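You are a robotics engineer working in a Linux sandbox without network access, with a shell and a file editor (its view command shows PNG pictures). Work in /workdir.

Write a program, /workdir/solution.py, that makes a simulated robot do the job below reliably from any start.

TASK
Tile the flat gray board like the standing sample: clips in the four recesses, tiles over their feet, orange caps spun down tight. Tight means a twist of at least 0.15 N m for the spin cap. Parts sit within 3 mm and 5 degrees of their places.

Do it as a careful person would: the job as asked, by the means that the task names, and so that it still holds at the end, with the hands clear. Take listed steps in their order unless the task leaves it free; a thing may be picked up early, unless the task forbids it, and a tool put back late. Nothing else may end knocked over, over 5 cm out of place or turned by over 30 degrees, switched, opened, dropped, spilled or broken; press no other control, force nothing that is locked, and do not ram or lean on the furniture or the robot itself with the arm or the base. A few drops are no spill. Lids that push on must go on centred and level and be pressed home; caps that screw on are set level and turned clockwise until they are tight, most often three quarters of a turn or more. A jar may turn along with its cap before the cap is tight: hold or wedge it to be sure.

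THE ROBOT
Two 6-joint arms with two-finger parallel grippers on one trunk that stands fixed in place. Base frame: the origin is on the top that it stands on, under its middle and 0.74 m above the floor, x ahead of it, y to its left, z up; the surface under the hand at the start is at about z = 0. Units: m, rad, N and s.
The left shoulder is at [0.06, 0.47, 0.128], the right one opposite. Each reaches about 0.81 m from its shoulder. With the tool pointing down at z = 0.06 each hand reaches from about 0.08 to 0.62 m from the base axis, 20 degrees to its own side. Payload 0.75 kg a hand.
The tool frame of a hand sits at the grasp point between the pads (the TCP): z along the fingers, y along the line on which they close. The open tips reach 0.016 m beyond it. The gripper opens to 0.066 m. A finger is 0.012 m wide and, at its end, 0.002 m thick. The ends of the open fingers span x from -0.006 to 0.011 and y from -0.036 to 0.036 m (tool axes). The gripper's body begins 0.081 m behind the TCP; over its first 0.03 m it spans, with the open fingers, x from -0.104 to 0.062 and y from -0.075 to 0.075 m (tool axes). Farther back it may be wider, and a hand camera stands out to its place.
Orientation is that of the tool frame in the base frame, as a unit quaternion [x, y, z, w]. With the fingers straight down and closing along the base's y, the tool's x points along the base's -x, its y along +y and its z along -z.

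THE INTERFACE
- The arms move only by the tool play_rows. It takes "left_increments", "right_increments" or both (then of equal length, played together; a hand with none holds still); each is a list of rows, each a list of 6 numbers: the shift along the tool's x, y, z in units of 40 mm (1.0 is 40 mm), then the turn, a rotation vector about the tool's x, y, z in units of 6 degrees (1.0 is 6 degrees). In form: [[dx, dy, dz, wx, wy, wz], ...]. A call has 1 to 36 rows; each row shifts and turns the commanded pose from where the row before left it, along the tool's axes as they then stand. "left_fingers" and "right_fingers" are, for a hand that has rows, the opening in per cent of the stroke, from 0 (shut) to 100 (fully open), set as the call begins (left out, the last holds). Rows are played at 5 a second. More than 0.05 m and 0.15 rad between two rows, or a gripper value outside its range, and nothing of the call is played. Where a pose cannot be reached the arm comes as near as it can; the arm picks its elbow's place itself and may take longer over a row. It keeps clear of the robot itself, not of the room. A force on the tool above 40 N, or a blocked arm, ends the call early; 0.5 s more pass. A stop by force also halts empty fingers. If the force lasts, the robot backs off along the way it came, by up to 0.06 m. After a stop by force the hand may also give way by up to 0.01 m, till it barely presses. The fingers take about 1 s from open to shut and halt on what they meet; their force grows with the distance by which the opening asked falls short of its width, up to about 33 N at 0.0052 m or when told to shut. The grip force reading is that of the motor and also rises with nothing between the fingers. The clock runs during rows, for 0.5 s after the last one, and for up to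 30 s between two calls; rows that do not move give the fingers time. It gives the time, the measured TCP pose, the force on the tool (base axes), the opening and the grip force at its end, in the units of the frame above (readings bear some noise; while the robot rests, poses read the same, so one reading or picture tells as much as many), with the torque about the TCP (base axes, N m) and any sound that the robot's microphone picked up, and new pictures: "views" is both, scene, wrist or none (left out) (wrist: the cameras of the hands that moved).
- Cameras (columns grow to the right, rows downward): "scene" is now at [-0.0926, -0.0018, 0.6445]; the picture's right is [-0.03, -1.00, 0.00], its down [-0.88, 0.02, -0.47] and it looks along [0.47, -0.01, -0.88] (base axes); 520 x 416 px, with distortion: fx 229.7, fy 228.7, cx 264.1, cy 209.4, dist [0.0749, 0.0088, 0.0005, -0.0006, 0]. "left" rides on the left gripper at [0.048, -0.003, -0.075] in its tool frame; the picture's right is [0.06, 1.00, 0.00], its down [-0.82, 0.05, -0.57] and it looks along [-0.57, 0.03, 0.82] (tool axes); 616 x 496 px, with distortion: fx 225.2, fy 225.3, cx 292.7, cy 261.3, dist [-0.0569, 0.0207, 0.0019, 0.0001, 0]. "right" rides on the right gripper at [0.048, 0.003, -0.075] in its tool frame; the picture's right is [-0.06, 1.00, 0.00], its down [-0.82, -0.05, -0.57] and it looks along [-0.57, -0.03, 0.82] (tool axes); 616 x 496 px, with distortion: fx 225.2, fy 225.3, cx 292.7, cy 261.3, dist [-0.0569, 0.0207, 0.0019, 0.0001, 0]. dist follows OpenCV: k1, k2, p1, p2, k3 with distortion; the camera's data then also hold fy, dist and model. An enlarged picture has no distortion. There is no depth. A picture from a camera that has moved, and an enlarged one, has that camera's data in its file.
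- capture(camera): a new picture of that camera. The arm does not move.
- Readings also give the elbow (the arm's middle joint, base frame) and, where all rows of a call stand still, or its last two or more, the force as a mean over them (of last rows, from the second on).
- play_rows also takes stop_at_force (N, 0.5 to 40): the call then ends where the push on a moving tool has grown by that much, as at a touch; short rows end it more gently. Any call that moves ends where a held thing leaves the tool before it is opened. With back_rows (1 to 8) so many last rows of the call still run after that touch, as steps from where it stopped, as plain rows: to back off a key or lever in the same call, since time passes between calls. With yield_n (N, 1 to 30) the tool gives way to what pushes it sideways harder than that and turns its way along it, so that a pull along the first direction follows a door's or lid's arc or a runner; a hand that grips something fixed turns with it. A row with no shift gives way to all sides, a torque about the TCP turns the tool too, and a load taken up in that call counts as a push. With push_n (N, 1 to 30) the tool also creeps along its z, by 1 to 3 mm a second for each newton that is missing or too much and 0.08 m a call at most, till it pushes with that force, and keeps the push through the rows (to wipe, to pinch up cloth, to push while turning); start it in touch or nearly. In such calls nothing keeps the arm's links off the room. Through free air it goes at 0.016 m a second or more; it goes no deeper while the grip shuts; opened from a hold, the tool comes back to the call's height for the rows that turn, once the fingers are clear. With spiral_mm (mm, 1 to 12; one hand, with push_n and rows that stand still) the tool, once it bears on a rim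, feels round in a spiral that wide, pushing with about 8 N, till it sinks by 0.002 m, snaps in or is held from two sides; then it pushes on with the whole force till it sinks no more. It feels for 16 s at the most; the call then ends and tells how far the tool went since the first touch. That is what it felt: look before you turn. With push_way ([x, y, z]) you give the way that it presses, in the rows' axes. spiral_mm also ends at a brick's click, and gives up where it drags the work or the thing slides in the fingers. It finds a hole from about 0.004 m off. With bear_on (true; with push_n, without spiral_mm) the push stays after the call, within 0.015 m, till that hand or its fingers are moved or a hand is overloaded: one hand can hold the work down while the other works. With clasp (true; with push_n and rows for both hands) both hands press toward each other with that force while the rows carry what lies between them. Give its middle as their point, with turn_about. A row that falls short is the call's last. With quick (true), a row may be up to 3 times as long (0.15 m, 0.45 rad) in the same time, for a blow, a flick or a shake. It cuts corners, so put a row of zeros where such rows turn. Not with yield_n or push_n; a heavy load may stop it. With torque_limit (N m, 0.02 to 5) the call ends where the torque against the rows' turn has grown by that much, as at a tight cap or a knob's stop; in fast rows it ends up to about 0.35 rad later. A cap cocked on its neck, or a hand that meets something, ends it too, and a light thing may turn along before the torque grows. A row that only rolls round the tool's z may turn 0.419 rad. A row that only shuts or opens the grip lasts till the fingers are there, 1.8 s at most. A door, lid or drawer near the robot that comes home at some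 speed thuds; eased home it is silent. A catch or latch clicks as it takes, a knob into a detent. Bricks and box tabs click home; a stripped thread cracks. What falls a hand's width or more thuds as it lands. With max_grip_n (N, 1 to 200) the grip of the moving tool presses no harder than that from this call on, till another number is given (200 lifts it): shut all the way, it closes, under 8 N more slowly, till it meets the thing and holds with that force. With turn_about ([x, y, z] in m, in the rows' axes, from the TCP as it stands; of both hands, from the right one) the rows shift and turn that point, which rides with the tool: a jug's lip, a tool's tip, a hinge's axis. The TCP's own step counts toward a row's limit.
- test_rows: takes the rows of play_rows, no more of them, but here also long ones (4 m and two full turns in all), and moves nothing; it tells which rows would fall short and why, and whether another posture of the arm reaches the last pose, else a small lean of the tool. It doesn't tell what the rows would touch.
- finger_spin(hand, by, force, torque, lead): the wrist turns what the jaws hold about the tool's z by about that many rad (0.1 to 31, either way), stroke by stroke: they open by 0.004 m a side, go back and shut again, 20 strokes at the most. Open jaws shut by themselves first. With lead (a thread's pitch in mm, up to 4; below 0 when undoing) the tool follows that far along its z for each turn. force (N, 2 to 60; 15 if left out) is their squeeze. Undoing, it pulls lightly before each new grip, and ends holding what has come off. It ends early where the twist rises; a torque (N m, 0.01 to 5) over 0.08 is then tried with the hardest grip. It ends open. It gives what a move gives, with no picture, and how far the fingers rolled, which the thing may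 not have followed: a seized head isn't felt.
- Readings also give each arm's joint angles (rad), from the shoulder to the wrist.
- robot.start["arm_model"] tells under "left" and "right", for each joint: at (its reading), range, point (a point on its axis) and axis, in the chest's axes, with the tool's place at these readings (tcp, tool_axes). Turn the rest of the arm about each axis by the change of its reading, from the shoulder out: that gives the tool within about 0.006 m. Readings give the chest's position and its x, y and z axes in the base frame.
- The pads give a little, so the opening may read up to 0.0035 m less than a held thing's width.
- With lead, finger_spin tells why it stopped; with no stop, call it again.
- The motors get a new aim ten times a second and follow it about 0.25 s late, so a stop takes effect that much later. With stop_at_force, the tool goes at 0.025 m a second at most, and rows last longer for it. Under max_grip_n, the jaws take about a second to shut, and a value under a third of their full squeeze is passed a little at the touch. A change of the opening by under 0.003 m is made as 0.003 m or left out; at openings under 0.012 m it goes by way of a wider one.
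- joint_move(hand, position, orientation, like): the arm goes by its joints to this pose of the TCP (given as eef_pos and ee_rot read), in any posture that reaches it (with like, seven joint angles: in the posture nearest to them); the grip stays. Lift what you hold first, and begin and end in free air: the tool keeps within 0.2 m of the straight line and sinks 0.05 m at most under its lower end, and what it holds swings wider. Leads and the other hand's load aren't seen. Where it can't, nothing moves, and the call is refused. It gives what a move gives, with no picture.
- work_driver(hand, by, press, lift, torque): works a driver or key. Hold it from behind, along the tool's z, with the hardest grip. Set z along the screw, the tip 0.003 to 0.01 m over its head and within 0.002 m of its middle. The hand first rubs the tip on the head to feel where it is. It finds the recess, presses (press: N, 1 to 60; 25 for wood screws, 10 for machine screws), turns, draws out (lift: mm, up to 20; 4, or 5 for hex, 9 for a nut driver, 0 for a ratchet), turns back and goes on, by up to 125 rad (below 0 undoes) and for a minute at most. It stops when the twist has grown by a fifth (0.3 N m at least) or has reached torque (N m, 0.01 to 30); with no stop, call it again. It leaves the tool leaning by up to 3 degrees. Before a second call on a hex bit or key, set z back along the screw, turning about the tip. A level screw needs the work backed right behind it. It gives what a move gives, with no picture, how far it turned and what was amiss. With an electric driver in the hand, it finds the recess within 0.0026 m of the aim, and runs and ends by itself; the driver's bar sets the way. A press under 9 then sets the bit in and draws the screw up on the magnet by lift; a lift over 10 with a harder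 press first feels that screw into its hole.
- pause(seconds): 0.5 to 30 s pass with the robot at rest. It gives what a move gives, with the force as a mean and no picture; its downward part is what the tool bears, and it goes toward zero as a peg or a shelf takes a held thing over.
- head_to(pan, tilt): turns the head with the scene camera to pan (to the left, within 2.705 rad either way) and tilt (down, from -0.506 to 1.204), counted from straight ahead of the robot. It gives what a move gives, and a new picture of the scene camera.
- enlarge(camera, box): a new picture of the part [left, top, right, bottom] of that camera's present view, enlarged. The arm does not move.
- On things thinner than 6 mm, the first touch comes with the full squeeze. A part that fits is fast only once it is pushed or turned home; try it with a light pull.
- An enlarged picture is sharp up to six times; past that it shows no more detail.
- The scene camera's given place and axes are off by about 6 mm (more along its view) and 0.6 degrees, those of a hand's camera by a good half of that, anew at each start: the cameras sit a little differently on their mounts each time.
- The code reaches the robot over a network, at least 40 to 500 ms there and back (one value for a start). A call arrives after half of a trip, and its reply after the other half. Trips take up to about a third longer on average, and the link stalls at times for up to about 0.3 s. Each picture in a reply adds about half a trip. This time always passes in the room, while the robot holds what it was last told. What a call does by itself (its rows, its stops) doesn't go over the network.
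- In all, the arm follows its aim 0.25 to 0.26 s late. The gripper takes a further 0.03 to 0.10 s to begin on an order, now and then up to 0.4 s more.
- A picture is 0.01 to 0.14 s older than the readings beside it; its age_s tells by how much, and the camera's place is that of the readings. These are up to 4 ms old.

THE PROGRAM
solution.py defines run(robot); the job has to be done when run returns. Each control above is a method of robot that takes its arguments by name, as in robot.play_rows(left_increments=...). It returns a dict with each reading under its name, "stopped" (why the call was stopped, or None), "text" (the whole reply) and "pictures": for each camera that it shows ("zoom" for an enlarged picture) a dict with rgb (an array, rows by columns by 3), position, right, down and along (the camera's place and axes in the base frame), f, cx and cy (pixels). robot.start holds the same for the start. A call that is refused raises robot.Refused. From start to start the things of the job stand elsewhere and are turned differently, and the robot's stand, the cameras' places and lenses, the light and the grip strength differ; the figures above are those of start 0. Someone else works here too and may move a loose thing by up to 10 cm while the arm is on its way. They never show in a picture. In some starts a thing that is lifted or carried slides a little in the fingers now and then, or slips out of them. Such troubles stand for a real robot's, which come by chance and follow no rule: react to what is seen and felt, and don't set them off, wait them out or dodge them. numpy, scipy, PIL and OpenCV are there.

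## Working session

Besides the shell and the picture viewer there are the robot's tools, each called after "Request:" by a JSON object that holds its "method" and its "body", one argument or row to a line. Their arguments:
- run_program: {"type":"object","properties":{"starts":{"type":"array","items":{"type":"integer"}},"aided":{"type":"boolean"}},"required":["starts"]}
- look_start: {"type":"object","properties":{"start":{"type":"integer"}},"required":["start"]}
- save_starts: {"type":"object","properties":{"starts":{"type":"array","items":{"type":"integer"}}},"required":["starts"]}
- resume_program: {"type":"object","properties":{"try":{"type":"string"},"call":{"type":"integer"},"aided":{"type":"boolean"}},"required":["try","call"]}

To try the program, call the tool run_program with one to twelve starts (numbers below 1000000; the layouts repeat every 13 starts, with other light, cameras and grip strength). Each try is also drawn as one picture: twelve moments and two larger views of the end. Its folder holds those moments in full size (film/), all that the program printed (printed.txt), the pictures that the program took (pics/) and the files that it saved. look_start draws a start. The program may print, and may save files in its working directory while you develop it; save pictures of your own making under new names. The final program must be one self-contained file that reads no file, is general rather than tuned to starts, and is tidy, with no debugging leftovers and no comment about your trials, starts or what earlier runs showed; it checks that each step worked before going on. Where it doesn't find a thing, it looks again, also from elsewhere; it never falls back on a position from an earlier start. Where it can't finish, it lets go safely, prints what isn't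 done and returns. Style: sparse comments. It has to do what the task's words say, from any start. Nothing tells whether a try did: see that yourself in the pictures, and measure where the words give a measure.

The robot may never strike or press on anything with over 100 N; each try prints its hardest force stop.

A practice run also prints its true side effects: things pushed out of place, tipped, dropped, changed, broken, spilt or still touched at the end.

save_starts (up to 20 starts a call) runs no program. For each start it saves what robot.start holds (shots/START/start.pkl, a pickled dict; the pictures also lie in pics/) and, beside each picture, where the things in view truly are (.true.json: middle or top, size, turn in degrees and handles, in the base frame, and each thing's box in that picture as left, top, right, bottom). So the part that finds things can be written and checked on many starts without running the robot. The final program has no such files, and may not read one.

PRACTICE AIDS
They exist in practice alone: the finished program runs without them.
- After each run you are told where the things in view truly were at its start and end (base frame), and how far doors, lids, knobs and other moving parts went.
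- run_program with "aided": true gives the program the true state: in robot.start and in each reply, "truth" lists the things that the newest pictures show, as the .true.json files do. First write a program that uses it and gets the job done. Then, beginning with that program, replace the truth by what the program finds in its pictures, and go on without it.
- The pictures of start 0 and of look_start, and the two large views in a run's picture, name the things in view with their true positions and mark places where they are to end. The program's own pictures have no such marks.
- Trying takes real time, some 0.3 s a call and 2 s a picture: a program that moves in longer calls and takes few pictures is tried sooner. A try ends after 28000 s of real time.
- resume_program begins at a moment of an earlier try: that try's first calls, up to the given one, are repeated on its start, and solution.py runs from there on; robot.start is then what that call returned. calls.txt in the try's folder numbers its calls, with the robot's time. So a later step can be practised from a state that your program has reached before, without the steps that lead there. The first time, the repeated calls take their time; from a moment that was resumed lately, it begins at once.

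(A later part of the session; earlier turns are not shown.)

```bash
cd /workdir && ls && ls dev && wc -l dev/*.py && cat build.sh && cat dev/p1.py dev/p2.py
```

```text
build.sh
dev
mont.py
pics
plot.py
runs
shots
solution.py
start0
tmp
dbg.py
e2.py
e3.py
e4.py
exp_common.py
kin.py
off.py
p1.py
p2.py
p3.py
p4.py
p5.py
p6.py
vis0.py
x1.py
x2.py
x3.py
x4.py
x5.py
x6.py
  100 dev/dbg.py
   27 dev/e2.py
   21 dev/e3.py
   31 dev/e4.py
   31 dev/exp_common.py
   35 dev/kin.py
    6 dev/off.py
   96 dev/p1.py
  393 dev/p2.py
  277 dev/p3.py
  172 dev/p4.py
  102 dev/p5.py
  254 dev/p6.py
   44 dev/vis0.py
   23 dev/x1.py
   60 dev/x2.py
   38 dev/x3.py
   13 dev/x4.py
   20 dev/x5.py
   43 dev/x6.py
 1786 total
#!/bin/sh
cd /workdir && cat dev/p1.py dev/p2.py dev/p3.py dev/p4.py dev/p5.py dev/p6.py "$@" > solution.py && python3 -c "import ast;ast.parse(open('/workdir/solution.py').read())"
"""Tiles the board like the sample: clips, then tiles, then caps.

Places are kept in the board's frame: origin on the bench under the board's middle,
x away from the robot, y to its left. Units are m and rad.
"""
import collections
import copy
import itertools

import cv2
import numpy as np
from scipy.optimize import least_squares
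from scipy.spatial.transform import Rotation

MM, DEG = 0.001, np.pi / 180
SIDE = {'left': 1, 'right': -1}


class Trouble(Exception):
    """A step did not work out."""


# ---------------------------------------------------------------- geometry

def rot(v):
    return cv2.Rodrigues(np.array(v, float))[0]


def rz(a):
    return rot([0, 0, a])


def ry(a):
    return rot([0, a, 0])


def rotvec(R):
    return Rotation.from_matrix(R).as_rotvec()


def pose(R=np.eye(3), p=(0, 0, 0)):
    T = np.eye(4)
    T[:3, :3], T[:3, 3] = R, p
    return T


def shift(x=0, y=0, z=0):
    return pose(p=(x, y, z))


def up(T, height):
    return shift(z=height) @ T


def flat(x, y, z, yaw=0):
    return pose(rz(yaw), (x, y, z))


def nudge(v):
    return pose(rot(v[3:6]), v[:3])


def unnudge(T):
    return np.r_[T[:3, 3], rotvec(T[:3, :3])]


def inv(T):
    return pose(T[:3, :3].T, -T[:3, :3].T @ T[:3, 3])


def apply(T, P):
    return np.asarray(P) @ T[:3, :3].T + T[:3, 3]


def yaw_of(T):
    return np.arctan2(-T[0, 1], T[1, 1])


def wrap(a, period=2 * np.pi):
    return (a + period / 2) % period - period / 2


def apart(A, B):
    return np.linalg.norm(A[:2, 3] - B[:2, 3])


def box(x0, x1, y0, y1, z0, z1):
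    return np.array(list(itertools.product((x0, x1), (y0, y1), (z0, z1))), float)


def ring(radius, z, n=24):
    a = np.arange(n) * 2 * np.pi / n
    return np.column_stack([radius * np.cos(a), radius * np.sin(a), np.full(n, z)])


DOWN = pose(np.diag([-1.0, 1, -1]))


# ---------------------------------------------------------------- the parts

BOARD_TOP, RAIL_TOP, RECESS_DEPTH = 16 * MM, 21 * MM, 3 * MM
JOINT_X, CLIP_Y, ROW_PITCH, HALF_Y = 31 * MM, 70 * MM, 62 * MM, 61 * MM
TILE_W, TILE_H, CLIP_H, CAP_H = 58 * MM, 10 * MM, 43 * MM, 26 * MM
TILE_LENGTH = {'white': 0.24, 'grey': 0.24, 'red': 0.118, 'yellow': 0.118, 'green': 0.118}
STOCK = {'clip': 4, 'cap': 4, 'white': 2, 'grey': 1, 'red': 1, 'yellow': 1, 'green': 1}
RECESSES = [(x * JOINT_X, y * CLIP_Y) for x in (1, -1) for y in (1, -1)]
BOARD_COLOUR = np.array([1.0, 0.9, 0.77])


def solids(kind):
    """Corner points of a part's convex pieces. A tile's length and a stem's width run along y."""
    if kind == 'clip':
        return [box(-18, 18, -12, 12, 0, 3) * MM, box(-1, 1, -5, 5, 3, 42.7) * MM]
    if kind == 'cap':
        return [np.vstack([ring(18, 0), ring(18, 1.5), ring(13, 8)]) * MM,
                np.vstack([ring(13.5, 8), ring(13.5, 26)]) * MM]
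    half = TILE_LENGTH[kind] / 2
    return [box(-TILE_W / 2, TILE_W / 2, -half, half, 0, TILE_H)]


def finger_solids(width):
    """What the fingers hide from their own camera, in the tool's frame."""
    def cut(side, z, back, front, inner, outer):
        return box(back, front, side * (500 * width + inner), side * (500 * width + outer), z, z)
    return [np.vstack([cut(s, 14.8, -1.2, 8.7, -0.3, 1.9), cut(s, -43, -23, 17, 4, 42)]) * MM for s in (1, -1)]


# ---------------------------------------------------------------- pictures

def ramp(v, low, high):
    return np.clip((v - low) / (high - low), 0, 1)


class View:
    """A picture, and the pose T of the camera that took it."""

    def __init__(self, picture, gains=1.0):
        self.rgb = cv2.GaussianBlur((picture['rgb'] * np.float32(gains)).astype(np.float32), (0, 0), 0.7)
        self.size = np.array(self.rgb.shape[1::-1])
        self.f = np.array([picture['f'], picture.get('fy') or picture['f']], float)
        self.centre = np.array([picture['cx'], picture['cy']]) - 0.5
        self.dist = np.zeros(5) if picture.get('dist') is None else np.array(picture['dist'], float)
        u, _, vt = np.linalg.svd(np.column_stack([picture[k] for k in ('right', 'down', 'along')]))
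        self.T = pose(u @ vt, picture['position'])
        self.hidden = np.zeros(self.rgb.shape[:2], np.uint8)
        self.scores = {}

    def project(self, P):
        C = apply(inv(self.T), P)
        x, y = (np.clip(C[..., i] / np.maximum(C[..., 2], 1e-3), -4, 4) for i in (0, 1))
        k1, k2, p1, p2, k3 = self.dist
        r = x * x + y * y
        g = 1 + r * (k1 + r * (k2 + r * k3))
        return np.stack([x * g + 2 * p1 * x * y + p2 * (r + 2 * x * x),
                         y * g + 2 * p2 * x * y + p1 * (r + 2 * y * y)], -1) * self.f + self.centre

    def draw(self, hulls, margin=0):
        mask = np.zeros_like(self.hidden)
        for P in hulls:
            if apply(inv(self.T), P)[:, 2].min() > 0.005:
                i, j = np.triu_indices(len(P), 1) if len(P) <= 16 else ([], [])
                uv = np.clip(self.project(np.vstack([P, (P[i] + P[j]) / 2])), -2e3, 2e3)
                cv2.fillConvexPoly(mask, cv2.convexHull(np.round(uv * 8).astype(np.int32)), 1, shift=3)
        return cv2.dilate(mask, np.ones((2 * margin + 1,) * 2, np.uint8))

    def without(self, hulls, margin=3):
        """A copy in which whatever these solids cover counts as hidden."""
        other = copy.copy(self)
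        other.hidden = self.hidden | self.draw(hulls, margin)
        return other

    def moved(self, T):
        other = copy.copy(self)
        other.T = T
        return other

    def shows(self, uv, border=4):
        col, row = np.moveaxis(np.clip(uv + 0.5, 0, self.size - 1).astype(int), -1, 0)
        return (uv > border).all(-1) & (uv < self.size - 1 - border).all(-1) & (self.hidden[row, col] == 0)

    def colour_at(self, P):
        uv = self.project(P)
        col, row = uv[self.shows(uv)].round().astype(int).T
        return self.rgb[row, col]

    def score(self, kind):
        """How much each pixel looks like this kind of part, from 0 to 1."""
        if kind not in self.scores:
            hue, sat, val = cv2.split(cv2.cvtColor(self.rgb / 255, cv2.COLOR_RGB2HSV))

            def tint(middle, half, least):
                near = ramp(-abs(wrap(hue - middle, 360)), -half - 2, -half + 2)
                return near * ramp(sat, least - 0.06, least + 0.06) * ramp(val, 0.1, 0.2)
            if kind in ('white', 'grey'):
                pale = self.rgb.min(2)
                bench, white = np.median(pale[val > 0.25]) if (val > 0.25).any() else 0, pale.max()
                level = (pale - bench) / max(white - bench, 1)
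                self.scores[kind] = (ramp(level, 0.3, 0.6) * ramp(-sat, -0.3, -0.2) if kind == 'white' else
                                     ramp(self.rgb[..., 2] / (self.rgb[..., 0] + 1), 0.88, 0.98)
                                     * ramp(-sat, -0.4, -0.3) * ramp(val, 0.18, 0.26) * ramp(-level, -0.6, -0.4))
            else:
                self.scores[kind] = tint(*{'clip': (220, 28, 0.32), 'cap': (20, 11, 0.66), 'red': (-3, 13, 0.5),
                                           'yellow': (52, 13, 0.55), 'green': (135, 35, 0.3)}[kind])
        return self.scores[kind]

    def lookup(self, image, P):
        """The image's values at a grid of points, and where they are in sight."""
        uv = self.project(P).astype(np.float32)
        return cv2.remap(image.astype(np.float32), uv, None, cv2.INTER_LINEAR), self.shows(uv, 2)


# ---------------------------------------------------------------- fitting shapes to edges

def segment(a, b, outward, count, margin=0.1):
    """Marks along an edge: rows of point, direction and outward side."""
    a, b = np.array(a, float), np.array(b, float)
    along = (b - a) / np.linalg.norm(b - a)
    P = a + np.linspace(margin, 1 - margin, count)[:, None] * (b - a)
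    return np.hstack([P, np.tile(np.r_[along, outward], (count, 1))])


def rectangle(x, y, z, half_x, half_y, count_x, count_y):
    return [segment((x + s * half_x, y - half_y, z), (x + s * half_x, y + half_y, z), (s, 0, 0), count_y, 0.05)
            for s in (1, -1)] + [
            segment((x - half_x, y + s * half_y, z), (x + half_x, y + s * half_y, z), (0, s, 0), count_x, 0.1)
            for s in (1, -1)]


def circle(radius, z, count):
    out = ring(1, 0, count)
    return np.hstack([ring(radius, z, count), np.cross([0, 0, 1], out), out])


def silhouette(view, T, corners, spacing):
    hull = corners[cv2.convexHull(view.project(apply(T, corners)).astype(np.float32), returnPoints=False)[:, 0]]
    eye, marks = apply(inv(T), view.T[:3, 3]), []
    for a, b in zip(hull, np.roll(hull, -1, 0)):
        out = np.cross(b - a, a - eye)
        out *= np.sign(out @ (a - corners.mean(0))) / np.linalg.norm(out)
        marks.append(segment(a, b, out, max(2, int(np.linalg.norm(b - a) / spacing)), 0.15))
    return np.vstack(marks)


RIMS = np.vstack([m for x, y in RECESSES for m in rectangle(x, y, BOARD_TOP, 19 * MM, 13 * MM, 14, 10)])
STRIPES = np.vstack([
    segment((9 * k + 1.25 * s, a, 16), (9 * k + 1.25 * s, b, 16), (1000 * s, 0, 0), (b - a) // 12)
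    for k in range(-12, 13) for s in (1, -1)
    for a, b in ([(-120, -85), (-53, 53), (85, 120)] if 0 < abs(k) < 6 else [(-120, 120)])]) * np.repeat([MM, 1, MM], 3)


def rim_marks(view, T):
    return [(view, RIMS, view.rgb[..., 0])]


def board_marks(view, T):
    P = apply(T, STRIPES[:, :3])
    wide = np.linalg.norm(view.project(P + T[:3, 0] * 2.5 * MM) - view.project(P), axis=1) > 1.8
    return rim_marks(view, T) + [(view, STRIPES[wide], view.rgb[..., 0])]


def finger_marks(width):
    marks = []
    for s in (1, -1):
        def at(x, out, z):
            return np.array([x, s * (500 * width - 0.28 + out), z]) * MM
        marks += [segment(at(-1.2, 0, 14.8), at(8.7, 0, 14.8), (0, -s, 0), 8),
                  segment(at(-1.2, 0, 14.8), at(-10.3, 2.58, -10.2), (0, -s, 0), 14, 0.06),
                  segment(at(8.7, 2.16, 14.8), at(10.5, 12.58, -1.2), (1, 0, 0), 12)]
    return lambda view, T: [(view, np.vstack(marks), view.rgb.mean(2))]


def clip_marks(view, T, seated=False):
    foot, stem = solids('clip')
    image = view.rgb[..., 0] - view.rgb[..., 2]
    rim = np.vstack(rectangle(0, 0, 3 * MM, 18 * MM, 12 * MM, 14, 10)) if seated else silhouette(view, T, foot, 2 * MM)
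    return [(view.without([apply(T, stem)]), rim, image),
            (view.without([apply(T, foot)]), silhouette(view, T, stem, 2 * MM), image)]


def seated_marks(view, T):
    return clip_marks(view, T, True)


def stem_marks(view, T):
    return [(view, np.vstack(rectangle(0, 0, CLIP_H - 0.2 * MM, MM, 5 * MM, 8, 14)), view.rgb[..., 0] - view.rgb[..., 2])]


def cap_marks(view, T):
    eye = apply(inv(T), view.T[:3, 3])
    flange = circle(18 * MM, 0, 48)
    flange[:, 2] = 1.5 * MM * (flange[:, 6:9] @ eye < 18 * MM)
    body = apply(T, np.vstack([ring(14, 8), ring(14, 26)]) * MM)
    return [(view, circle(6 * MM, CAP_H, 32), view.rgb[..., 0]), (view.without([body]), flange, view.rgb)]


def marks_of(kind):
    if kind in TILE_LENGTH:
        half = TILE_LENGTH[kind] / 2
        rim = np.vstack(rectangle(0, 0, TILE_H, TILE_W / 2 - 0.5 * MM, half - 0.7 * MM, 20, int(half / 1.5 / MM)))
        return lambda view, T: [(view, rim, view.rgb)]
    return {'clip': clip_marks, 'cap': cap_marks}[kind]


def end_marks(kind):
    ends = np.vstack(rectangle(0, 0, TILE_H, TILE_W / 2, TILE_LENGTH[kind] / 2 - 0.5 * MM, 24, 1)[2:])
    return lambda view, T: [(view, ends, view.rgb)]


def find_edges(view, image, T, marks, reach):
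    """Looks across each mark for an edge; a one-channel image must brighten outward."""
    P = apply(T, marks[:, :3])
    uv = view.project(P)
    keep = view.shows(uv)
    marks, P, uv = marks[keep], P[keep], uv[keep]
    if not len(P):
        return None
    along = view.project(P + marks[:, 3:6] @ T[:3, :3].T * 1e-4) - uv
    along /= np.linalg.norm(along, axis=1, keepdims=True) + 1e-12
    normal = along[:, ::-1] * [-1, 1]
    outward = view.project(P + marks[:, 6:9] @ T[:3, :3].T * 1e-4) - uv
    normal *= np.sign((normal * outward).sum(1, keepdims=True))
    span = np.clip(reach * view.f[0] / np.maximum(apply(inv(view.T), P)[:, 2], 0.02), 2, 40)[:, None]
    steps = np.arange(-np.ceil(span.max()) - 2, np.ceil(span.max()) + 2.1, 0.5)
    line = uv[:, None] + normal[:, None] * steps[:, None]
    profile = sum(cv2.remap(np.ascontiguousarray(image), (line + along[:, None] * k).astype(np.float32), None,
                            cv2.INTER_LINEAR, borderMode=cv2.BORDER_REPLICATE) for k in (-1, 0, 1)) / 3
    slope, steps = profile[:, 2:] - profile[:, :-2], steps[1:-1]
    if slope.ndim == 3:
        slope = np.sqrt((slope ** 2).mean(2))
    slope = slope * view.shows(line[:, 1:-1], 1)
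    best = (slope * (abs(steps) <= span) * np.exp(-0.5 * (steps / span) ** 2)).argmax(1)
    peak = slope[np.arange(len(P)), best]
    weight = np.maximum(slope - 0.5 * peak[:, None], 0) * (abs(steps - steps[best][:, None]) <= 2)
    offset = (weight * steps).sum(1) / (weight.sum(1) + 1e-9)
    return view, marks, uv + normal * offset[:, None], normal, peak, span[:, 0]


def doubt(move, turn, pivot=(0, 0, 0)):
    """Information matrix of a pose that is unsure by so many mm and degrees about a pivot."""
    A = np.eye(6)
    A[:3, 3:] = np.cross(np.eye(3), pivot)
    sigma = np.r_[np.broadcast_to(move, 3) * MM, np.broadcast_to(turn, 3) * DEG]
    return np.linalg.inv(A @ np.diag(sigma ** 2) @ A.T)


class Fit:
    """Moves a shape from `start` till its marks lie on edges; reaches are in mm."""

    def __init__(self, views, marks, start, prior, reaches, least=2.5):
        self.T, self.info, self.share, self.count = start, np.zeros((6, 6)), 0.0, 0
        for reach in reaches:
            found = [find_edges(v, image, self.T, m, reach * MM)
                     for view in views for v, m, image in marks(view, self.T)]
            found = [f for f in found if f]
            if not found:
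                self.share, self.count = 0.0, 0
                return
            peak, span = (np.concatenate([f[k] for f in found]) for k in (4, 5))
            for _ in range(4):
                miss, J = (np.concatenate(a) for a in zip(*(self.residuals(*f[:4]) for f in found)))
                weight = (peak > least) / (1 + (miss / np.maximum(0.6, span / 4)) ** 2)
                self.info = J.T @ (J * weight[:, None])
                pull = J.T @ (weight * miss) + prior @ unnudge(inv(start) @ self.T)
                self.T = self.T @ nudge(-np.linalg.solve(self.info + prior, pull))
            self.marks = np.vstack([f[1] for f in found])
            self.good = (peak > least) & (abs(miss) < np.maximum(1.0, span / 2.5))
            self.share, self.count = self.good.mean(), int(self.good.sum())
        self.sigma = np.sqrt(np.diag(np.linalg.inv(self.info + prior)))

    def residuals(self, view, marks, target, normal):
        P, C = marks[:, :3], inv(view.T) @ self.T
        Q = apply(C, P)
        g = normal * view.f / Q[:, 2:]
        g = np.column_stack([g, -(g * Q[:, :2]).sum(1) / Q[:, 2]]) @ C[:3, :3]
        return ((view.project(apply(self.T, P)) - target) * normal).sum(1), np.hstack([g, np.cross(P, g)])


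# ---------------------------------------------------------------- searching the bench

class Plan:
    """A grid over the bench on which pictures are compared with outlines."""

    def __init__(self, x0, x1, y0, y1, cell=2 * MM):
        self.cell = cell
        self.X, self.Y = np.meshgrid(np.arange(x0, x1, cell), np.arange(y0, y1, cell), indexing='ij')

    def spread(self, views, image_of, z):
        P = np.stack([self.X, self.Y, np.full_like(self.X, z)], -1)
        layers = [view.lookup(image_of(view), P) for view in views]
        count = sum(seen.astype(np.float32) for _, seen in layers)
        return sum(value * seen for value, seen in layers) / np.maximum(count, 1), np.minimum(count, 1)

    def stencil(self, inside, radius, yaw):
        k = np.arange(-int(radius / self.cell), int(radius / self.cell) + 1) * self.cell
        x, y = np.meshgrid(k, k, indexing='ij')
        mask = inside(x * np.cos(yaw) + y * np.sin(yaw), y * np.cos(yaw) - x * np.sin(yaw)).astype(np.float32)
        return mask / mask.sum()

    def match(self, value, seen, inner, outer, radius, yaws):
        """For each cell the best contrast between two regions round it, and the turn that gives it."""
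        best, turn = np.full(value.shape, -np.inf), np.zeros(value.shape)
        for yaw in yaws:
            means = []
            for region in (inner, outer):
                k = self.stencil(region, radius, yaw)
                total, share = (cv2.filter2D(a.astype(np.float32), -1, k, borderType=cv2.BORDER_CONSTANT)
                                for a in (value * seen, seen))
                means.append(total / np.maximum(share, 0.7))
            contrast = means[0] - means[1]
            turn[contrast > best] = yaw
            best = np.maximum(best, contrast)
        return best, turn

    def peaks(self, score, turn, least, spacing, most):
        score, out = score.copy(), []
        while len(out) < most and score.max() > least:
            i = np.unravel_index(score.argmax(), score.shape)
            out.append(flat(self.X[i], self.Y[i], 0, turn[i]))
            score[np.hypot(self.X - self.X[i], self.Y - self.Y[i]) < spacing] = -np.inf
        return out


def find_board(view, plan, turns, tilts=(0,)):
    """The board's pose by its four dark recesses; the camera may be tilted by any of these degrees."""
    def recess(grow):
        return lambda x, y: (abs(abs(x) - JOINT_X) < 19 * MM + grow) & (abs(abs(y) - CLIP_Y) < 13 * MM + grow)
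    starts = []
    for a, b in itertools.product(tilts, repeat=2):
        tilt = shift(*view.T[:3, 3]) @ pose(rot([a * DEG, b * DEG, 0])) @ shift(*-view.T[:3, 3])
        value, seen = plan.spread([view.moved(tilt @ view.T)], lambda v: v.rgb.min(2), BOARD_TOP)
        around = cv2.morphologyEx(value, cv2.MORPH_CLOSE, np.ones((int(0.044 / plan.cell) | 1,) * 2, np.uint8))
        dark = ramp(1 - (value + 5) / (around + 5), 0.25, 0.55)
        score, turn = plan.match(dark, seen, recess(0), lambda x, y: recess(9 * MM)(x, y) & ~recess(3 * MM)(x, y),
                                 0.11, np.arange(-turns, turns + 1, 4) * DEG)
        starts += [(score.max() - 0.1 * k, inv(tilt) @ T) for k, T in enumerate(plan.peaks(score, turn, 0.1, 0.02, 3))]
    fits = [Fit([view], rim_marks, T, doubt(15, (3, 3, 8) if len(tilts) > 1 else (1, 1, 10)), (9, 7, 5, 3, 2))
            for _, T in sorted(starts, key=lambda s: -s[0])[:8]]
    return max(fits, key=lambda f: f.count * f.share, default=None)


def overlap(view, kind, T):
    """The share of a part's visible outline that has its colour, and the share that is in sight."""
    whole = view.draw([apply(T, s[s[:, 2] > 0] if kind in TILE_LENGTH else s) for s in solids(kind)]) > 0
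    part = whole & (view.hidden == 0)
    in_frame = np.mean([((uv > 0) & (uv < view.size)).all(1).mean() for uv in
                        (view.project(apply(T, s)) for s in solids(kind))])
    return (view.score(kind)[part].mean(), in_frame * part.sum() / whole.sum()) if part.any() else (0.0, 0.0)


def resting(move, turn):
    return doubt((move, move, 0.01), (0.01, 0.01, turn))


def find_parts(views, kind, plan, z=0.0):
    """Poses of the upright parts of one kind that stand at height z."""
    def spread(height):
        return plan.spread(views, lambda v: v.score(kind), z + height)

    def disc(low, high):
        return lambda x, y: (np.hypot(x, y) >= low * MM) & (np.hypot(x, y) < high * MM)
    if kind in TILE_LENGTH:
        def tile(grow):
            return lambda x, y: (abs(x) < TILE_W / 2 + grow) & (abs(y) < TILE_LENGTH[kind] / 2 + grow)
        score, turn = plan.match(*spread(TILE_H), tile(-MM), lambda x, y: tile(9 * MM)(x, y) & ~tile(2 * MM)(x, y),
                                 TILE_LENGTH[kind] / 2 + 0.016, np.arange(0, 180, 4) * DEG)
        starts = [[T] for T in plan.peaks(score, turn, 0.4, 0.055, 4)]
    else:
        layers = ((2, 0, 12), (35, 0, 3)) if kind == 'clip' else ((2, 0, 17), (26, 7, 13))
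        score = sum(share * plan.match(*spread(height * MM), disc(low, high), disc(25, 30), 0.03, [0])[0]
                    for share, (height, low, high) in zip((0.7, 0.3), layers))
        turns = np.arange(0, 180, 30) * DEG if kind == 'clip' else [0]
        starts = [[T @ flat(0, 0, 0, a) for a in turns] for T in plan.peaks(score, score * 0, 0.25, 0.024, 10)]
    out = []
    for group in starts:
        near = [v for v in views if v.shows(v.project(apply(shift(z=z) @ group[0], np.vstack(solids(kind))))).any()]
        fits = [Fit(near, marks_of(kind), shift(z=z) @ T, resting(10, 30), (6, 4, 2.5, 1.5, 1.5), 4) for T in group]
        best = max(fits, key=lambda f: f.share)
        colour, sight = max((overlap(v, kind, best.T) for v in near), key=lambda o: o[1], default=(0, 0))
        out.append((best.share * colour, best, colour, sight))
    parts = []
    for _, fit, colour, sight in sorted(out, key=lambda o: -o[0]):
        if fit.share > 0.5 and colour > 0.55 and sight > 0.35 and not any(same_spot(kind, fit.T, T) for T in parts):
            parts.append(fit.T)
    return parts


def same_spot(kind, A, B):
    x, y = abs((inv(A) @ B)[:2, 3])
    return x < 0.04 and y < TILE_LENGTH[kind] * 0.8 if kind in TILE_LENGTH else np.hypot(x, y) < 0.026
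```

```bash
cd /workdir && cat dev/p3.py dev/p4.py
```

```text
# ---------------------------------------------------------------- keeping clear

TIP = shift(3 * MM, 0, 16 * MM)
OPEN = 66 * MM


def block(T, x, y, z, radius=0.0):
    """An obstacle: a box with these bounds in the frame T, grown sideways by a radius."""
    bounds = np.array([x, y, z], float)
    return inv(T @ pose(p=bounds.mean(1))), np.ptp(bounds, axis=1) / 2, radius, apply(T, box(*bounds.ravel()))[:, 2].max()


def blocks_of(kind, T):
    if kind == 'cap':
        return [block(T, (0, 0), (0, 0), (0, 5 * MM), 18 * MM), block(T, (0, 0), (0, 0), (0, CAP_H), 14 * MM)]
    return [block(T, *zip(s.min(0), s.max(0))) for s in solids(kind)]


def stacked(blocks, above=-1.0):
    return [np.array(column) for column in zip(*(b for b in blocks if b[3] > above))]


def clearance(blocks, P):
    frames, half, radius, _ = blocks
    Q = abs(P @ frames[:, :3, :3].transpose(0, 2, 1) + frames[:, None, :3, 3]) - half[:, None]
    Q = np.maximum(Q, 0)
    return np.hypot(np.maximum(np.hypot(Q[..., 0], Q[..., 1]) - radius[:, None], 0), Q[..., 2]).min()


def lattice(low, high, step):
    """Points on the faces of a box."""
    axes = [np.linspace(a, b, int(np.ceil(abs(b - a) / step)) + 1) for a, b in zip(low, high)]
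    P = np.array(list(itertools.product(*axes)))
    return P[(np.isclose(P, low) | np.isclose(P, high)).any(1)]


FINGER = np.vstack([lattice((-2 - 0.42 * h, 0, 16 - h), (9 + 0.15 * h, 2 + 0.62 * h, 16 - h), 5 + h / 6)
                    for h in (0, 4, 8, 13, 19, 26, 34, 44, 58)]) * MM
BODY = np.vstack([lattice((-104, -75, -131), (62, 75, -81), 26), box(30, 62, -22, 22, -60, -60),
                  ring(50, -170, 8), ring(50, -220, 8)]) * MM


def finger_points(width):
    P = FINGER + [0, width / 2, 0]
    return np.vstack([P, P * [1, -1, 1]])


def part_points(kind):
    if kind == 'cap':
        return np.vstack(solids(kind) + [ring(9 * MM, 0, 8)])
    return np.vstack([lattice(s.min(0), s.max(0), 10 * MM) for s in solids(kind)])


def hand_clear(blocks, tool, width, margin):
    return (clearance(blocks, apply(tool, finger_points(width))) > margin
            and clearance(blocks, apply(tool, BODY)) > 12 * MM)


# ---------------------------------------------------------------- the arms

UPPER_ARM, FOREARM, HAND, ELBOW_SET = np.hypot(0.0595, 0.3), 0.3, 0.1997, np.arctan2(0.0595, 0.3)
LOWEST = np.array([-2.9, -1.7, ELBOW_SET + 0.36, -2.9, 0.25, -2.85])
HIGHEST = np.array([2.9, 1.15, 3.0, 2.9, 2.1, 2.85])
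FRICTION = np.array([0.002, 0.011, 0.007, 0.002, 0.003, 0.002])
SLACK = np.array([0.001, 0.008, 0.004, 0.002, 0.002, 0.002])
EASE = np.array([0.003, 0.0015, 0.012, 0.015, 0.015, 0.05])


def forward(q):
    """The tool's pose in the shoulder's frame at these joint angles."""
    return (pose(rz(q[0]) @ ry(q[1])) @ pose(ry(q[2]), (0.0595, 0, 0.3))
            @ pose(rz(q[3]) @ ry(q[4]) @ rz(q[5]), (0, 0, FOREARM)) @ shift(z=HAND))


def joints(T):
    x, y, z = T[:3, 3] - HAND * T[:3, 2]
    bend = np.arccos(np.clip((x * x + y * y + z * z - UPPER_ARM ** 2 - FOREARM ** 2) / (2 * UPPER_ARM * FOREARM), -1, 1))
    swing = np.arctan2(y, x)
    lift = np.arctan2(np.hypot(x, y), z) - np.arctan2(FOREARM * np.sin(bend), UPPER_ARM + FOREARM * np.cos(bend))
    M = (rz(swing) @ ry(lift + bend)).T @ T[:3, :3]
    return np.array([swing, lift - ELBOW_SET, bend + ELBOW_SET, np.arctan2(M[1, 2], M[0, 2]),
                     np.arccos(np.clip(M[2, 2], -1, 1)), np.arctan2(M[2, 1], -M[2, 0])])


def between(A, B, step, turn=0.12):
    """Poses on the straight way from A to B, without A."""
    v = rotvec(A[:3, :3].T @ B[:3, :3])
    count = int(max(1, np.ceil(np.linalg.norm(B[:3, 3] - A[:3, 3]) / step), np.ceil(np.linalg.norm(v) / turn)))
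    return [pose(A[:3, :3] @ rot(v * k), A[:3, 3] + (B[:3, 3] - A[:3, 3]) * k) for k in np.arange(1, count + 1) / count]


class Arm:
    """One arm, with a model that turns what its motors read into true poses in the board's frame."""

    SPREAD = np.repeat([8 * MM, 0.015, 0.025, 0.06, 1.5 * MM, 0.007], 3)

    def __init__(self, robot, hand):
        self.robot, self.hand = robot, hand
        self.mounting = shift(0.06, 0.47 * SIDE[hand], 0.128)
        self.shoulder = self.mounting
        self.errors, self.fix, self.sightings = np.zeros(18), np.eye(4), []
        self.gains, self.held, self.opening = 1.0, None, OPEN
        self.note(robot.start)
        self.aim, self.sag = self.q, np.zeros(6)
        self.lens = View(robot.start['pictures'][hand])
        self.mount = inv(self.mounting @ forward(self.q)) @ self.lens.T

    def note(self, reply):
        R = Rotation.from_quat(reply[self.hand + '_ee_rot']).as_matrix()
        self.q = joints(inv(self.mounting) @ pose(R, reply[self.hand + '_eef_pos']))
        self.width, self.force = reply[self.hand + '_gripper_width'], np.array(reply[self.hand + '_ft_force'])
        self.reply = reply

    def model(self, q, errors):
        return self.shoulder @ nudge(errors[:6]) @ forward(q + errors[6:12]) @ nudge(errors[12:])

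    @property
    def tool(self):
        return self.fix @ self.model(self.q, self.errors)

    def joints_for(self, T):
        e = self.errors
        return joints(inv(self.fix @ self.shoulder @ nudge(e[:6])) @ T @ inv(nudge(e[12:]))) - e[6:12]

    def reaches(self, T, spare=0.0):
        q = self.joints_for(T)
        return (q > LOWEST + spare).all() and (q < HIGHEST - spare).all()

    def learn(self, fit):
        """Refits the model, given where the board appeared to be in a view taken with this hand."""
        self.sightings.append((self.q, inv(fit.T) @ self.tool))

        def residuals(x):
            errors = x * self.SPREAD
            return np.concatenate([x] + [unnudge(inv(seen) @ self.model(q, errors)) / np.repeat([0.3 * MM, 0.1 * DEG], 3)
                                         for q, seen in self.sightings])
        self.errors = least_squares(residuals, self.errors / self.SPREAD).x * self.SPREAD
        self.fix = np.eye(4)

    def play(self, aims, turn=0.145, **options):
        """Sends the motors through these joint angles; tells whether a stop that was asked for ended it."""
        poses = [forward(self.aim)]
        for q in aims:
            poses += between(poses[-1], forward(q), 45 * MM, turn)
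        rows = [(unnudge(inv(A) @ B) / np.repeat([40 * MM, 6 * DEG], 3)).tolist() for A, B in zip(poses, poses[1:])]
        for first in range(0, len(rows), 36):
            reply = self.robot.play_rows(**{self.hand + '_increments': rows[first:first + 36],
                                            self.hand + '_fingers': 100 * self.opening / OPEN}, **options)
            self.note(reply)
            if reply['stopped'] or 'out of reach' in reply['text']:
                self.aim = self.q
                if 'torque_limit' in options and 'torque' in (reply['stopped'] or ''):
                    return True
                raise Trouble(f'the {self.hand} hand did not get through its move')
        self.aim = aims[-1]
        if not self.touching:
            self.sag = np.clip(self.sag, self.aim - self.q - FRICTION, self.aim - self.q + FRICTION)
        return False

    @property
    def touching(self):
        return self.force[2] > 4.5

    def led(self, lead, step):
        """The lead that the soft joints need to make this step, given the one that they have."""
        return np.clip(lead + step, np.minimum(self.sag - FRICTION, lead), np.maximum(self.sag + FRICTION, lead))

    def follow(self, poses):
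        lead, aims = self.aim - self.q, []
        for before, goal in itertools.pairwise([self.q] + [self.joints_for(T) for T in poses]):
            if abs(goal - before).max() > 1:
                raise Trouble(f'the {self.hand} arm cannot turn that way')
            lead = self.led(lead, 3 * (goal - before))
            aims.append(goal + lead)
        self.play(aims)

    def glide(self, T, step=15 * MM, within=np.inf):
        for _ in range(3):
            self.follow(between(self.tool, T, step))
            if np.linalg.norm(self.miss(T)[0]) < within:
                break

    def miss(self, T, point=TIP[:3, 3]):
        """How far a point of the tool is from where the pose T would have it, and by what turn."""
        return apply(self.tool, point) - apply(T, point), rotvec(self.tool[:3, :3] @ T[:3, :3].T)

    def trim(self, move, turn, point):
        """Takes out a small miss, mostly with the light joints, since the shoulder sticks."""
        weights = 1 / np.r_[0.3 * MM, 0.3 * MM, 0.6 * MM, 0.8 * DEG, 0.8 * DEG, 0.15 * DEG]
        J = np.column_stack([np.concatenate(self.miss(self.fix @ self.model(self.q - d, self.errors), point))
                             for d in np.eye(6) * 1e-4]) / 1e-4 * weights[:, None]
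        step = -np.linalg.solve(J.T @ J + np.diag(EASE ** -2), J.T @ (np.r_[move, turn] * weights))
        step = np.clip(step, -0.03, 0.03) * (abs(step) > 0.0015)
        lead = self.aim - self.q
        if not step[1] and not self.touching:
            lead[1] = self.sag[1]
        self.play([self.q + lead + step + np.sign(step) * SLACK * (step * (lead - self.sag) < 0)])

    def settle(self, T, near, high, point=TIP[:3, 3], tries=7):
        """Trims the pose till a point of the tool is near enough, sideways and in height."""
        limits = np.r_[np.broadcast_to(near, 2), high]
        for left in range(tries, -1, -1):
            move, turn = self.miss(T, point)
            good = (abs(move) < limits).all() and (abs(turn) < np.array([1.2, 1.2, 0.5]) * DEG).all()
            if good or not left:
                return good
            if abs(move[2]) > high + 3 * MM or abs(turn[:2]).max() > 1.5 * DEG:
                self.glide(T, 8 * MM)
            else:
                self.trim(move * (abs(move) > limits * [0.5, 0.5, 1]), turn, point)

    def sink(self, T, point, tries=6):
        """Goes straight down to a pose or till it touches; gives the height that was left."""
        for left in range(tries, -1, -1):
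            move, turn = self.miss(T, point)
            if move[2] < 0.6 * MM or self.touching or not left:
                return move[2]
            if move[2] > 3.5 * MM and left > tries - 3:
                self.glide(up(T, min(move[2] / 5, 2 * MM)), 6 * MM)
            else:
                self.trim(move * (abs(move) > 0.4 * MM), turn, point)

    def fingers(self, opening, **options):
        self.opening = opening
        self.play([self.aim] * 2, **options)

    def view(self, around=None):
        """A picture from the hand's camera; enlarged to hold the points `around`, if given."""
        if around is None:
            self.play([self.aim], views='wrist')
            picture = self.reply['pictures'][self.hand]
        else:
            picture = enlarged(self.robot, self.hand, self.lens.moved(self.tool @ self.mount), around, 130)
        view = View(picture, self.gains).moved(self.tool @ self.mount)
        return view.without([apply(self.tool, s) for s in finger_solids(self.width)], int(view.f[0] / 75))


def enlarged(robot, camera, wide, P, least):
    uv = wide.project(P)
    size = np.minimum(wide.size * max((np.ptp(uv, axis=0) / wide.size).max(), least / wide.size[0]), wide.size)
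    corner = np.clip((uv.min(0) + uv.max(0) - size) / 2, 0, wide.size - size)
    return robot.enlarge(camera=camera, box=np.r_[corner, corner + size].astype(int).tolist())['pictures']['zoom']


def route(arm, goal, blocks):
    """Poses that take the hand to the goal, swinging round the shoulder; None if no way is clear."""
    def polar(T):
        T = inv(arm.shoulder) @ T
        x, y, z = T[:3, 3] - HAND * T[:3, 2]
        swing, yaw = np.arctan2(y, x), yaw_of(T)
        return np.r_[swing, np.hypot(x, y), z, wrap(yaw - swing), rotvec(DOWN[:3, :3] @ rz(-yaw) @ T[:3, :3])]

    def placed(c):
        R = rz(c[0] + c[3]) @ DOWN[:3, :3] @ rot(c[4:])
        return arm.shoulder @ pose(R, (c[1] * np.cos(c[0]), c[1] * np.sin(c[0]), c[2])) @ shift(z=HAND)

    def leg(a, b):
        d = b - a
        count = int(np.ceil(max(np.linalg.norm([d[0] * max(a[1], b[1]), d[1], d[2]]) / 0.026,
                                (abs(d[0] + d[3]) + np.linalg.norm(d[4:])) / 0.125, 1e-6)))
        return [placed(a + d * k / count) for k in range(1, count + 1)]
    points = np.vstack([finger_points(arm.opening), BODY] + ([arm.held.points()] if arm.held else []))
    first, last = polar(arm.tool), polar(goal)
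    margin = min(12 * MM, *(0.7 * clearance(blocks, apply(T, points)) for T in (arm.tool, goal)))
    ways = [[first, last]]
    for rise, limits in itertools.product((0, 0.04, 0.1), ((0, 0.6), (0, 0.5), (0.28, 0.43), (0.3, 0.36), (0.25, 0.28))):
        top = max(first[2], last[2]) + rise
        via = [np.r_[c[0], min(np.clip(c[1], *limits), np.sqrt(0.585 ** 2 - top ** 2)), top, c[3:]] for c in (first, last)]
        ways += [[first, via[0], via[1], last], [first, via[0], np.r_[via[0][:3], via[1][3:]], via[1], last],
                 [first, via[0], np.r_[via[1][:3], via[0][3:]], via[1], last]]
    for way in ways:
        poses = [T for a, b in itertools.pairwise(way) for T in leg(a, b)]
        if all(clearance(blocks, apply(T, points)) > margin and arm.reaches(T, -0.1) for T in poses):
            return poses
    return None


# ---------------------------------------------------------------- the workplace

CARRY = 72 * MM
BOARD = box(-0.115, 0.115, -0.14, 0.14, 0.002, BOARD_TOP)
SAMPLE = shift(0.2625, 0, 0.1194) @ pose(ry(-60 * DEG))


class Part:
    def __init__(self, kind, T):
        self.kind, self.T = kind, T
        self.done, self.in_hand = False, None

    def points(self):
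        return apply(self.in_hand, part_points(self.kind))


class Workplace:
    """Both arms, the cameras and what is known about the things on the bench."""

    def __init__(self, robot):
        self.robot, self.parts = robot, []
        self.arms = [Arm(robot, hand) for hand in SIDE]
        self.base, self.scene_fix, self.gains = np.eye(4), np.eye(4), 1.0
        self.fixtures = self.robot_blocks()

    def robot_blocks(self):
        out = [block(self.base, (0.01, 0.01), (0, 0), (0, 0.03), 0.055)]
        out += [block(self.base, (-0.1, 0.02 - 0.16 * z), (0, 0), (z, z + 0.1), 0.03) for z in (0, 0.1, 0.2, 0.3)]
        for arm in self.arms:
            out += [block(arm.shoulder, (-0.1, 0), (0, 0), (-0.13, -0.108), 0.108),
                    block(arm.shoulder, (0, 0), (0, 0), (-0.13, 0.04), 0.07)]
        return out

    def blocks(self, but=None, above=-1.0):
        loose = [b for p in self.parts if p.in_hand is None and p is not but for b in blocks_of(p.kind, p.T)]
        return stacked(self.fixtures + loose, above)

    def travel(self, arm, goal):
        for other in self.arms:
            if other is not arm:
                self.park(other)
        self.drive(arm, goal)

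    def drive(self, arm, goal):
        arm.fix = np.eye(4)
        poses = route(arm, goal, self.blocks())
        if poses is None:
            raise Trouble(f'no clear way for the {arm.hand} hand')
        arm.follow(poses + poses[-1:])

    def park(self, arm):
        goal = arm.shoulder @ flat(0, 0, 0, 0.15 * SIDE[arm.hand]) @ shift(0.25, 0, 0.09) @ DOWN
        if apart(arm.tool, goal) > 0.04:
            self.drive(arm, goal)

    def turn_head(self, pan):
        self.picture = self.robot.head_to(pan=pan, tilt=1.05)['pictures']['scene']
        return self.scene_view(self.picture)

    def scene_view(self, picture):
        view = View(picture, self.gains)
        view.T = self.scene_fix @ view.T
        return view

    def scene_zoom(self, P):
        return self.scene_view(enlarged(self.robot, 'scene', self.scene_view(self.picture), P, 90))

    def locate_board(self):
        """Finds the board, and from here on keeps every place in its frame."""
        for arm in sorted(self.arms, key=lambda a: -a.tool[2, 3]):
            self.park(arm)
        for pan in (0, 0.4, -0.4):
            wide = self.turn_head(pan)
            fit = find_board(wide, Plan(0.05, 0.6, -0.45, 0.45), 28)
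            if fit and fit.share > 0.6:
                break
        else:
            raise Trouble('the board is not to be seen')
        close = self.scene_zoom(apply(fit.T, box(-0.12, 0.12, -0.14, 0.14, 0, 0.02)))
        level = flat(*fit.T[:2, 3], 0, yaw_of(fit.T))
        fit = Fit([close], rim_marks, fit.T, doubt(15, (1, 1, 10)), (3, 2))
        fit = Fit([close], board_marks, pose(level[:3, :3], fit.T[:3, 3]), doubt((30, 30, 10), (0.5, 0.5, 5)), (3, 2, 1.5))
        self.scene_fix = inv(fit.T)
        self.gains = self.balance(self.scene_view(self.picture))
        self.adopt(inv(flat(*fit.T[:2, 3], 0, yaw_of(fit.T))))

    def adopt(self, base):
        self.base = base
        for arm in self.arms:
            arm.shoulder = self.base @ arm.mounting
        here = np.eye(4)
        self.fixtures = self.robot_blocks() + [
            block(here, (-0.115, 0.115), (-0.14, 0.14), (0, BOARD_TOP)),
            *(block(here, (-0.115, 0.115), (0.122 * s, 0.14 * s), (0, RAIL_TOP)) for s in (1, -1)),
            *(block(shift(0.103 * r, 0.132 * s), (0, 0), (0, 0), (0, 0.025), 0.006) for r in (1, -1) for s in (1, -1)),
            block(here, (0.195, 0.37), (-0.155, 0.155), (0, 0.03)),
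            block(SAMPLE, (-0.115, 0.23), (-0.15, 0.15), (-0.12, 0.002)),
            *(block(SAMPLE, (x, x), (y, y), (0, 0.031), 0.015) for x, y in RECESSES)]

    @staticmethod
    def balance(view):
        colour = np.median(view.colour_at(lattice((-0.1, -0.045, BOARD_TOP), (0.1, 0.045, BOARD_TOP), 7 * MM)), 0)
        return BOARD_COLOUR / colour * colour.mean() / BOARD_COLOUR.mean()

    def survey(self, pan=0.0):
        """Finds the loose parts in enlarged pictures of the whole bench."""
        wide = self.turn_head(pan)
        corner = self.base[:2, 3]
        region = lattice((corner[0] - 0.02, corner[1] - 0.68, 0), (corner[0] + 0.72, corner[1] + 0.64, 0), 0.04)
        uv = np.clip(wide.project(region), 0, wide.size)
        size = wide.size / 3.2
        starts = [np.linspace(a, b - s, int(np.ceil((b - a - s) / (0.9 * s))) + 1) for a, b, s in zip(uv.min(0), uv.max(0), size)]
        views = [self.scene_view(self.robot.enlarge(camera='scene', box=np.r_[c, c + size].astype(int).tolist())['pictures']['zoom'])
                 for c in np.array(list(itertools.product(*starts)))]
        sample = np.vstack([apply(SAMPLE, box(-0.11, 0.25, -0.15, 0.15, 0, 0)), box(0.205, 0.36, -0.15, 0.15, 0, 0.025)])
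        views = [view.without([sample, BOARD]) for view in views]
        plan = Plan(corner[0] - 0.12, corner[0] + 0.78, corner[1] - 0.76, corner[1] + 0.76, 2.5 * MM)
        self.views = views
        return [Part(kind, T) for kind in STOCK for T in find_parts(views, kind, plan)]

    def calibrate(self, arm):
        """Learns where the arm's camera sits and how its readings err, from views of its fingers and the board."""
        fit = Fit([arm.lens.moved(arm.mount)], finger_marks(self.robot.start[arm.hand + '_gripper_width']), np.eye(4),
                  doubt(3, 0.4, arm.mount[:3, 3]), (9, 7, 5, 3, 2, 1, 1))
        arm.mount = inv(fit.T) @ arm.mount
        toward = np.arctan2(*-arm.shoulder[1::-1, 3])
        for back, aside, height, turn, lean in ((0.08, 0, 0.12, 0, 0), (0.06, 0.07, 0.09, -55, 0), (0.06, -0.07, 0.09, 55, 0),
                                                (0.15, 0, 0.08, 0, 12), (0.03, -0.04, 0.09, 125, 0),
                                                (0.03, 0.04, 0.09, -125, 0), (0.07, 0, 0.075, 0, -8)):
            poses = (flat(0, 0, height, toward) @ flat(-back - more, aside, 0, turn * DEG) @ DOWN @ pose(ry(-lean * DEG))
                     for more in np.arange(0, 0.15, 0.02))
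            goal = next((T for T in poses if arm.reaches(T, 0.12) and hand_clear(self.blocks(), T, OPEN, 15 * MM)), None)
            if goal is None:
                continue
            self.travel(arm, goal)
            view = arm.view()
            fit = Fit([view], rim_marks, np.eye(4), doubt(4, 1), (8, 6, 4, 2))
            if not arm.sightings or fit.share < 0.85:
                fit = find_board(view, Plan(-0.16, 0.16, -0.18, 0.18, 3 * MM), 12, (-8, -4, 0, 4, 8)) or fit
            fit = Fit([view], board_marks, fit.T, doubt(5, 2), (2, 1.5, 1, 1))
            LOG(arm.hand, 'board', unnudge(fit.T) * U, round(fit.share, 2), fit.count)
            if fit.share > 0.85 and fit.count > 300:
                arm.learn(fit)
                if len(arm.sightings) == 1:
                    arm.gains = self.balance(view.moved(arm.tool @ arm.mount))
        if len(arm.sightings) < 4:
            raise Trouble(f'the {arm.hand} camera did not make out the board')

    def sight(self, arm, part, prior, reaches, marks=None):
        """Fits a part, lying or held, in a close picture; None if it is not where it should be."""
        T = part.T if part.in_hand is None else arm.tool @ part.in_hand
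        corners = np.vstack(solids(part.kind))
        view = arm.view(apply(T, box(*np.column_stack([corners.min(0) - 0.012, corners.max(0) + 0.012]).ravel())))
        others = [apply(p.T, s) for p in self.parts if p is not part and p.in_hand is None
                  and p.kind not in TILE_LENGTH and T[2, 3] < p.T[2, 3] + 0.02 for s in solids(p.kind)]
        view = view.without(others + ([BOARD] if T[2, 3] < 5 * MM else []))
        fit = Fit([view], marks or marks_of(part.kind), T, prior, reaches)
        colour, seen = overlap(view, part.kind, fit.T)
        LOG('sight', part.kind, part.in_hand is not None, unnudge(inv(T) @ fit.T) * U, 'share %.2f n %d colour %.2f seen %.2f' % (fit.share, fit.count, colour, seen), getattr(fit, 'sigma', U) * U, view=view, fit=fit)
        return fit if fit.share > 0.6 and fit.count > 15 and (colour > 0.3 or part.kind in TILE_LENGTH) else None

    def register(self, arm):
        """Corrects the arm's model for the present posture and load, by the board."""
        hulls = [apply(p.T if p.in_hand is None else arm.tool @ p.in_hand, s) for p in self.parts for s in solids(p.kind)]
        view = arm.view().without(hulls, 6)
        fit = Fit([view], board_marks, np.eye(4), doubt(2, 0.6, arm.tool[:3, 3]), (3, 2, 1.5, 1, 1))
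        tip = (arm.tool @ TIP)[:3, 3]
        LOG('register', (apply(inv(fit.T), tip) - tip) * 1000, unnudge(inv(fit.T))[3:] / DEG, 'share %.2f n %d' % (fit.share, fit.count), view=view, fit=fit)
        if fit.share > 0.7 and fit.count > 60:
            arm.fix = inv(fit.T) @ arm.fix
```

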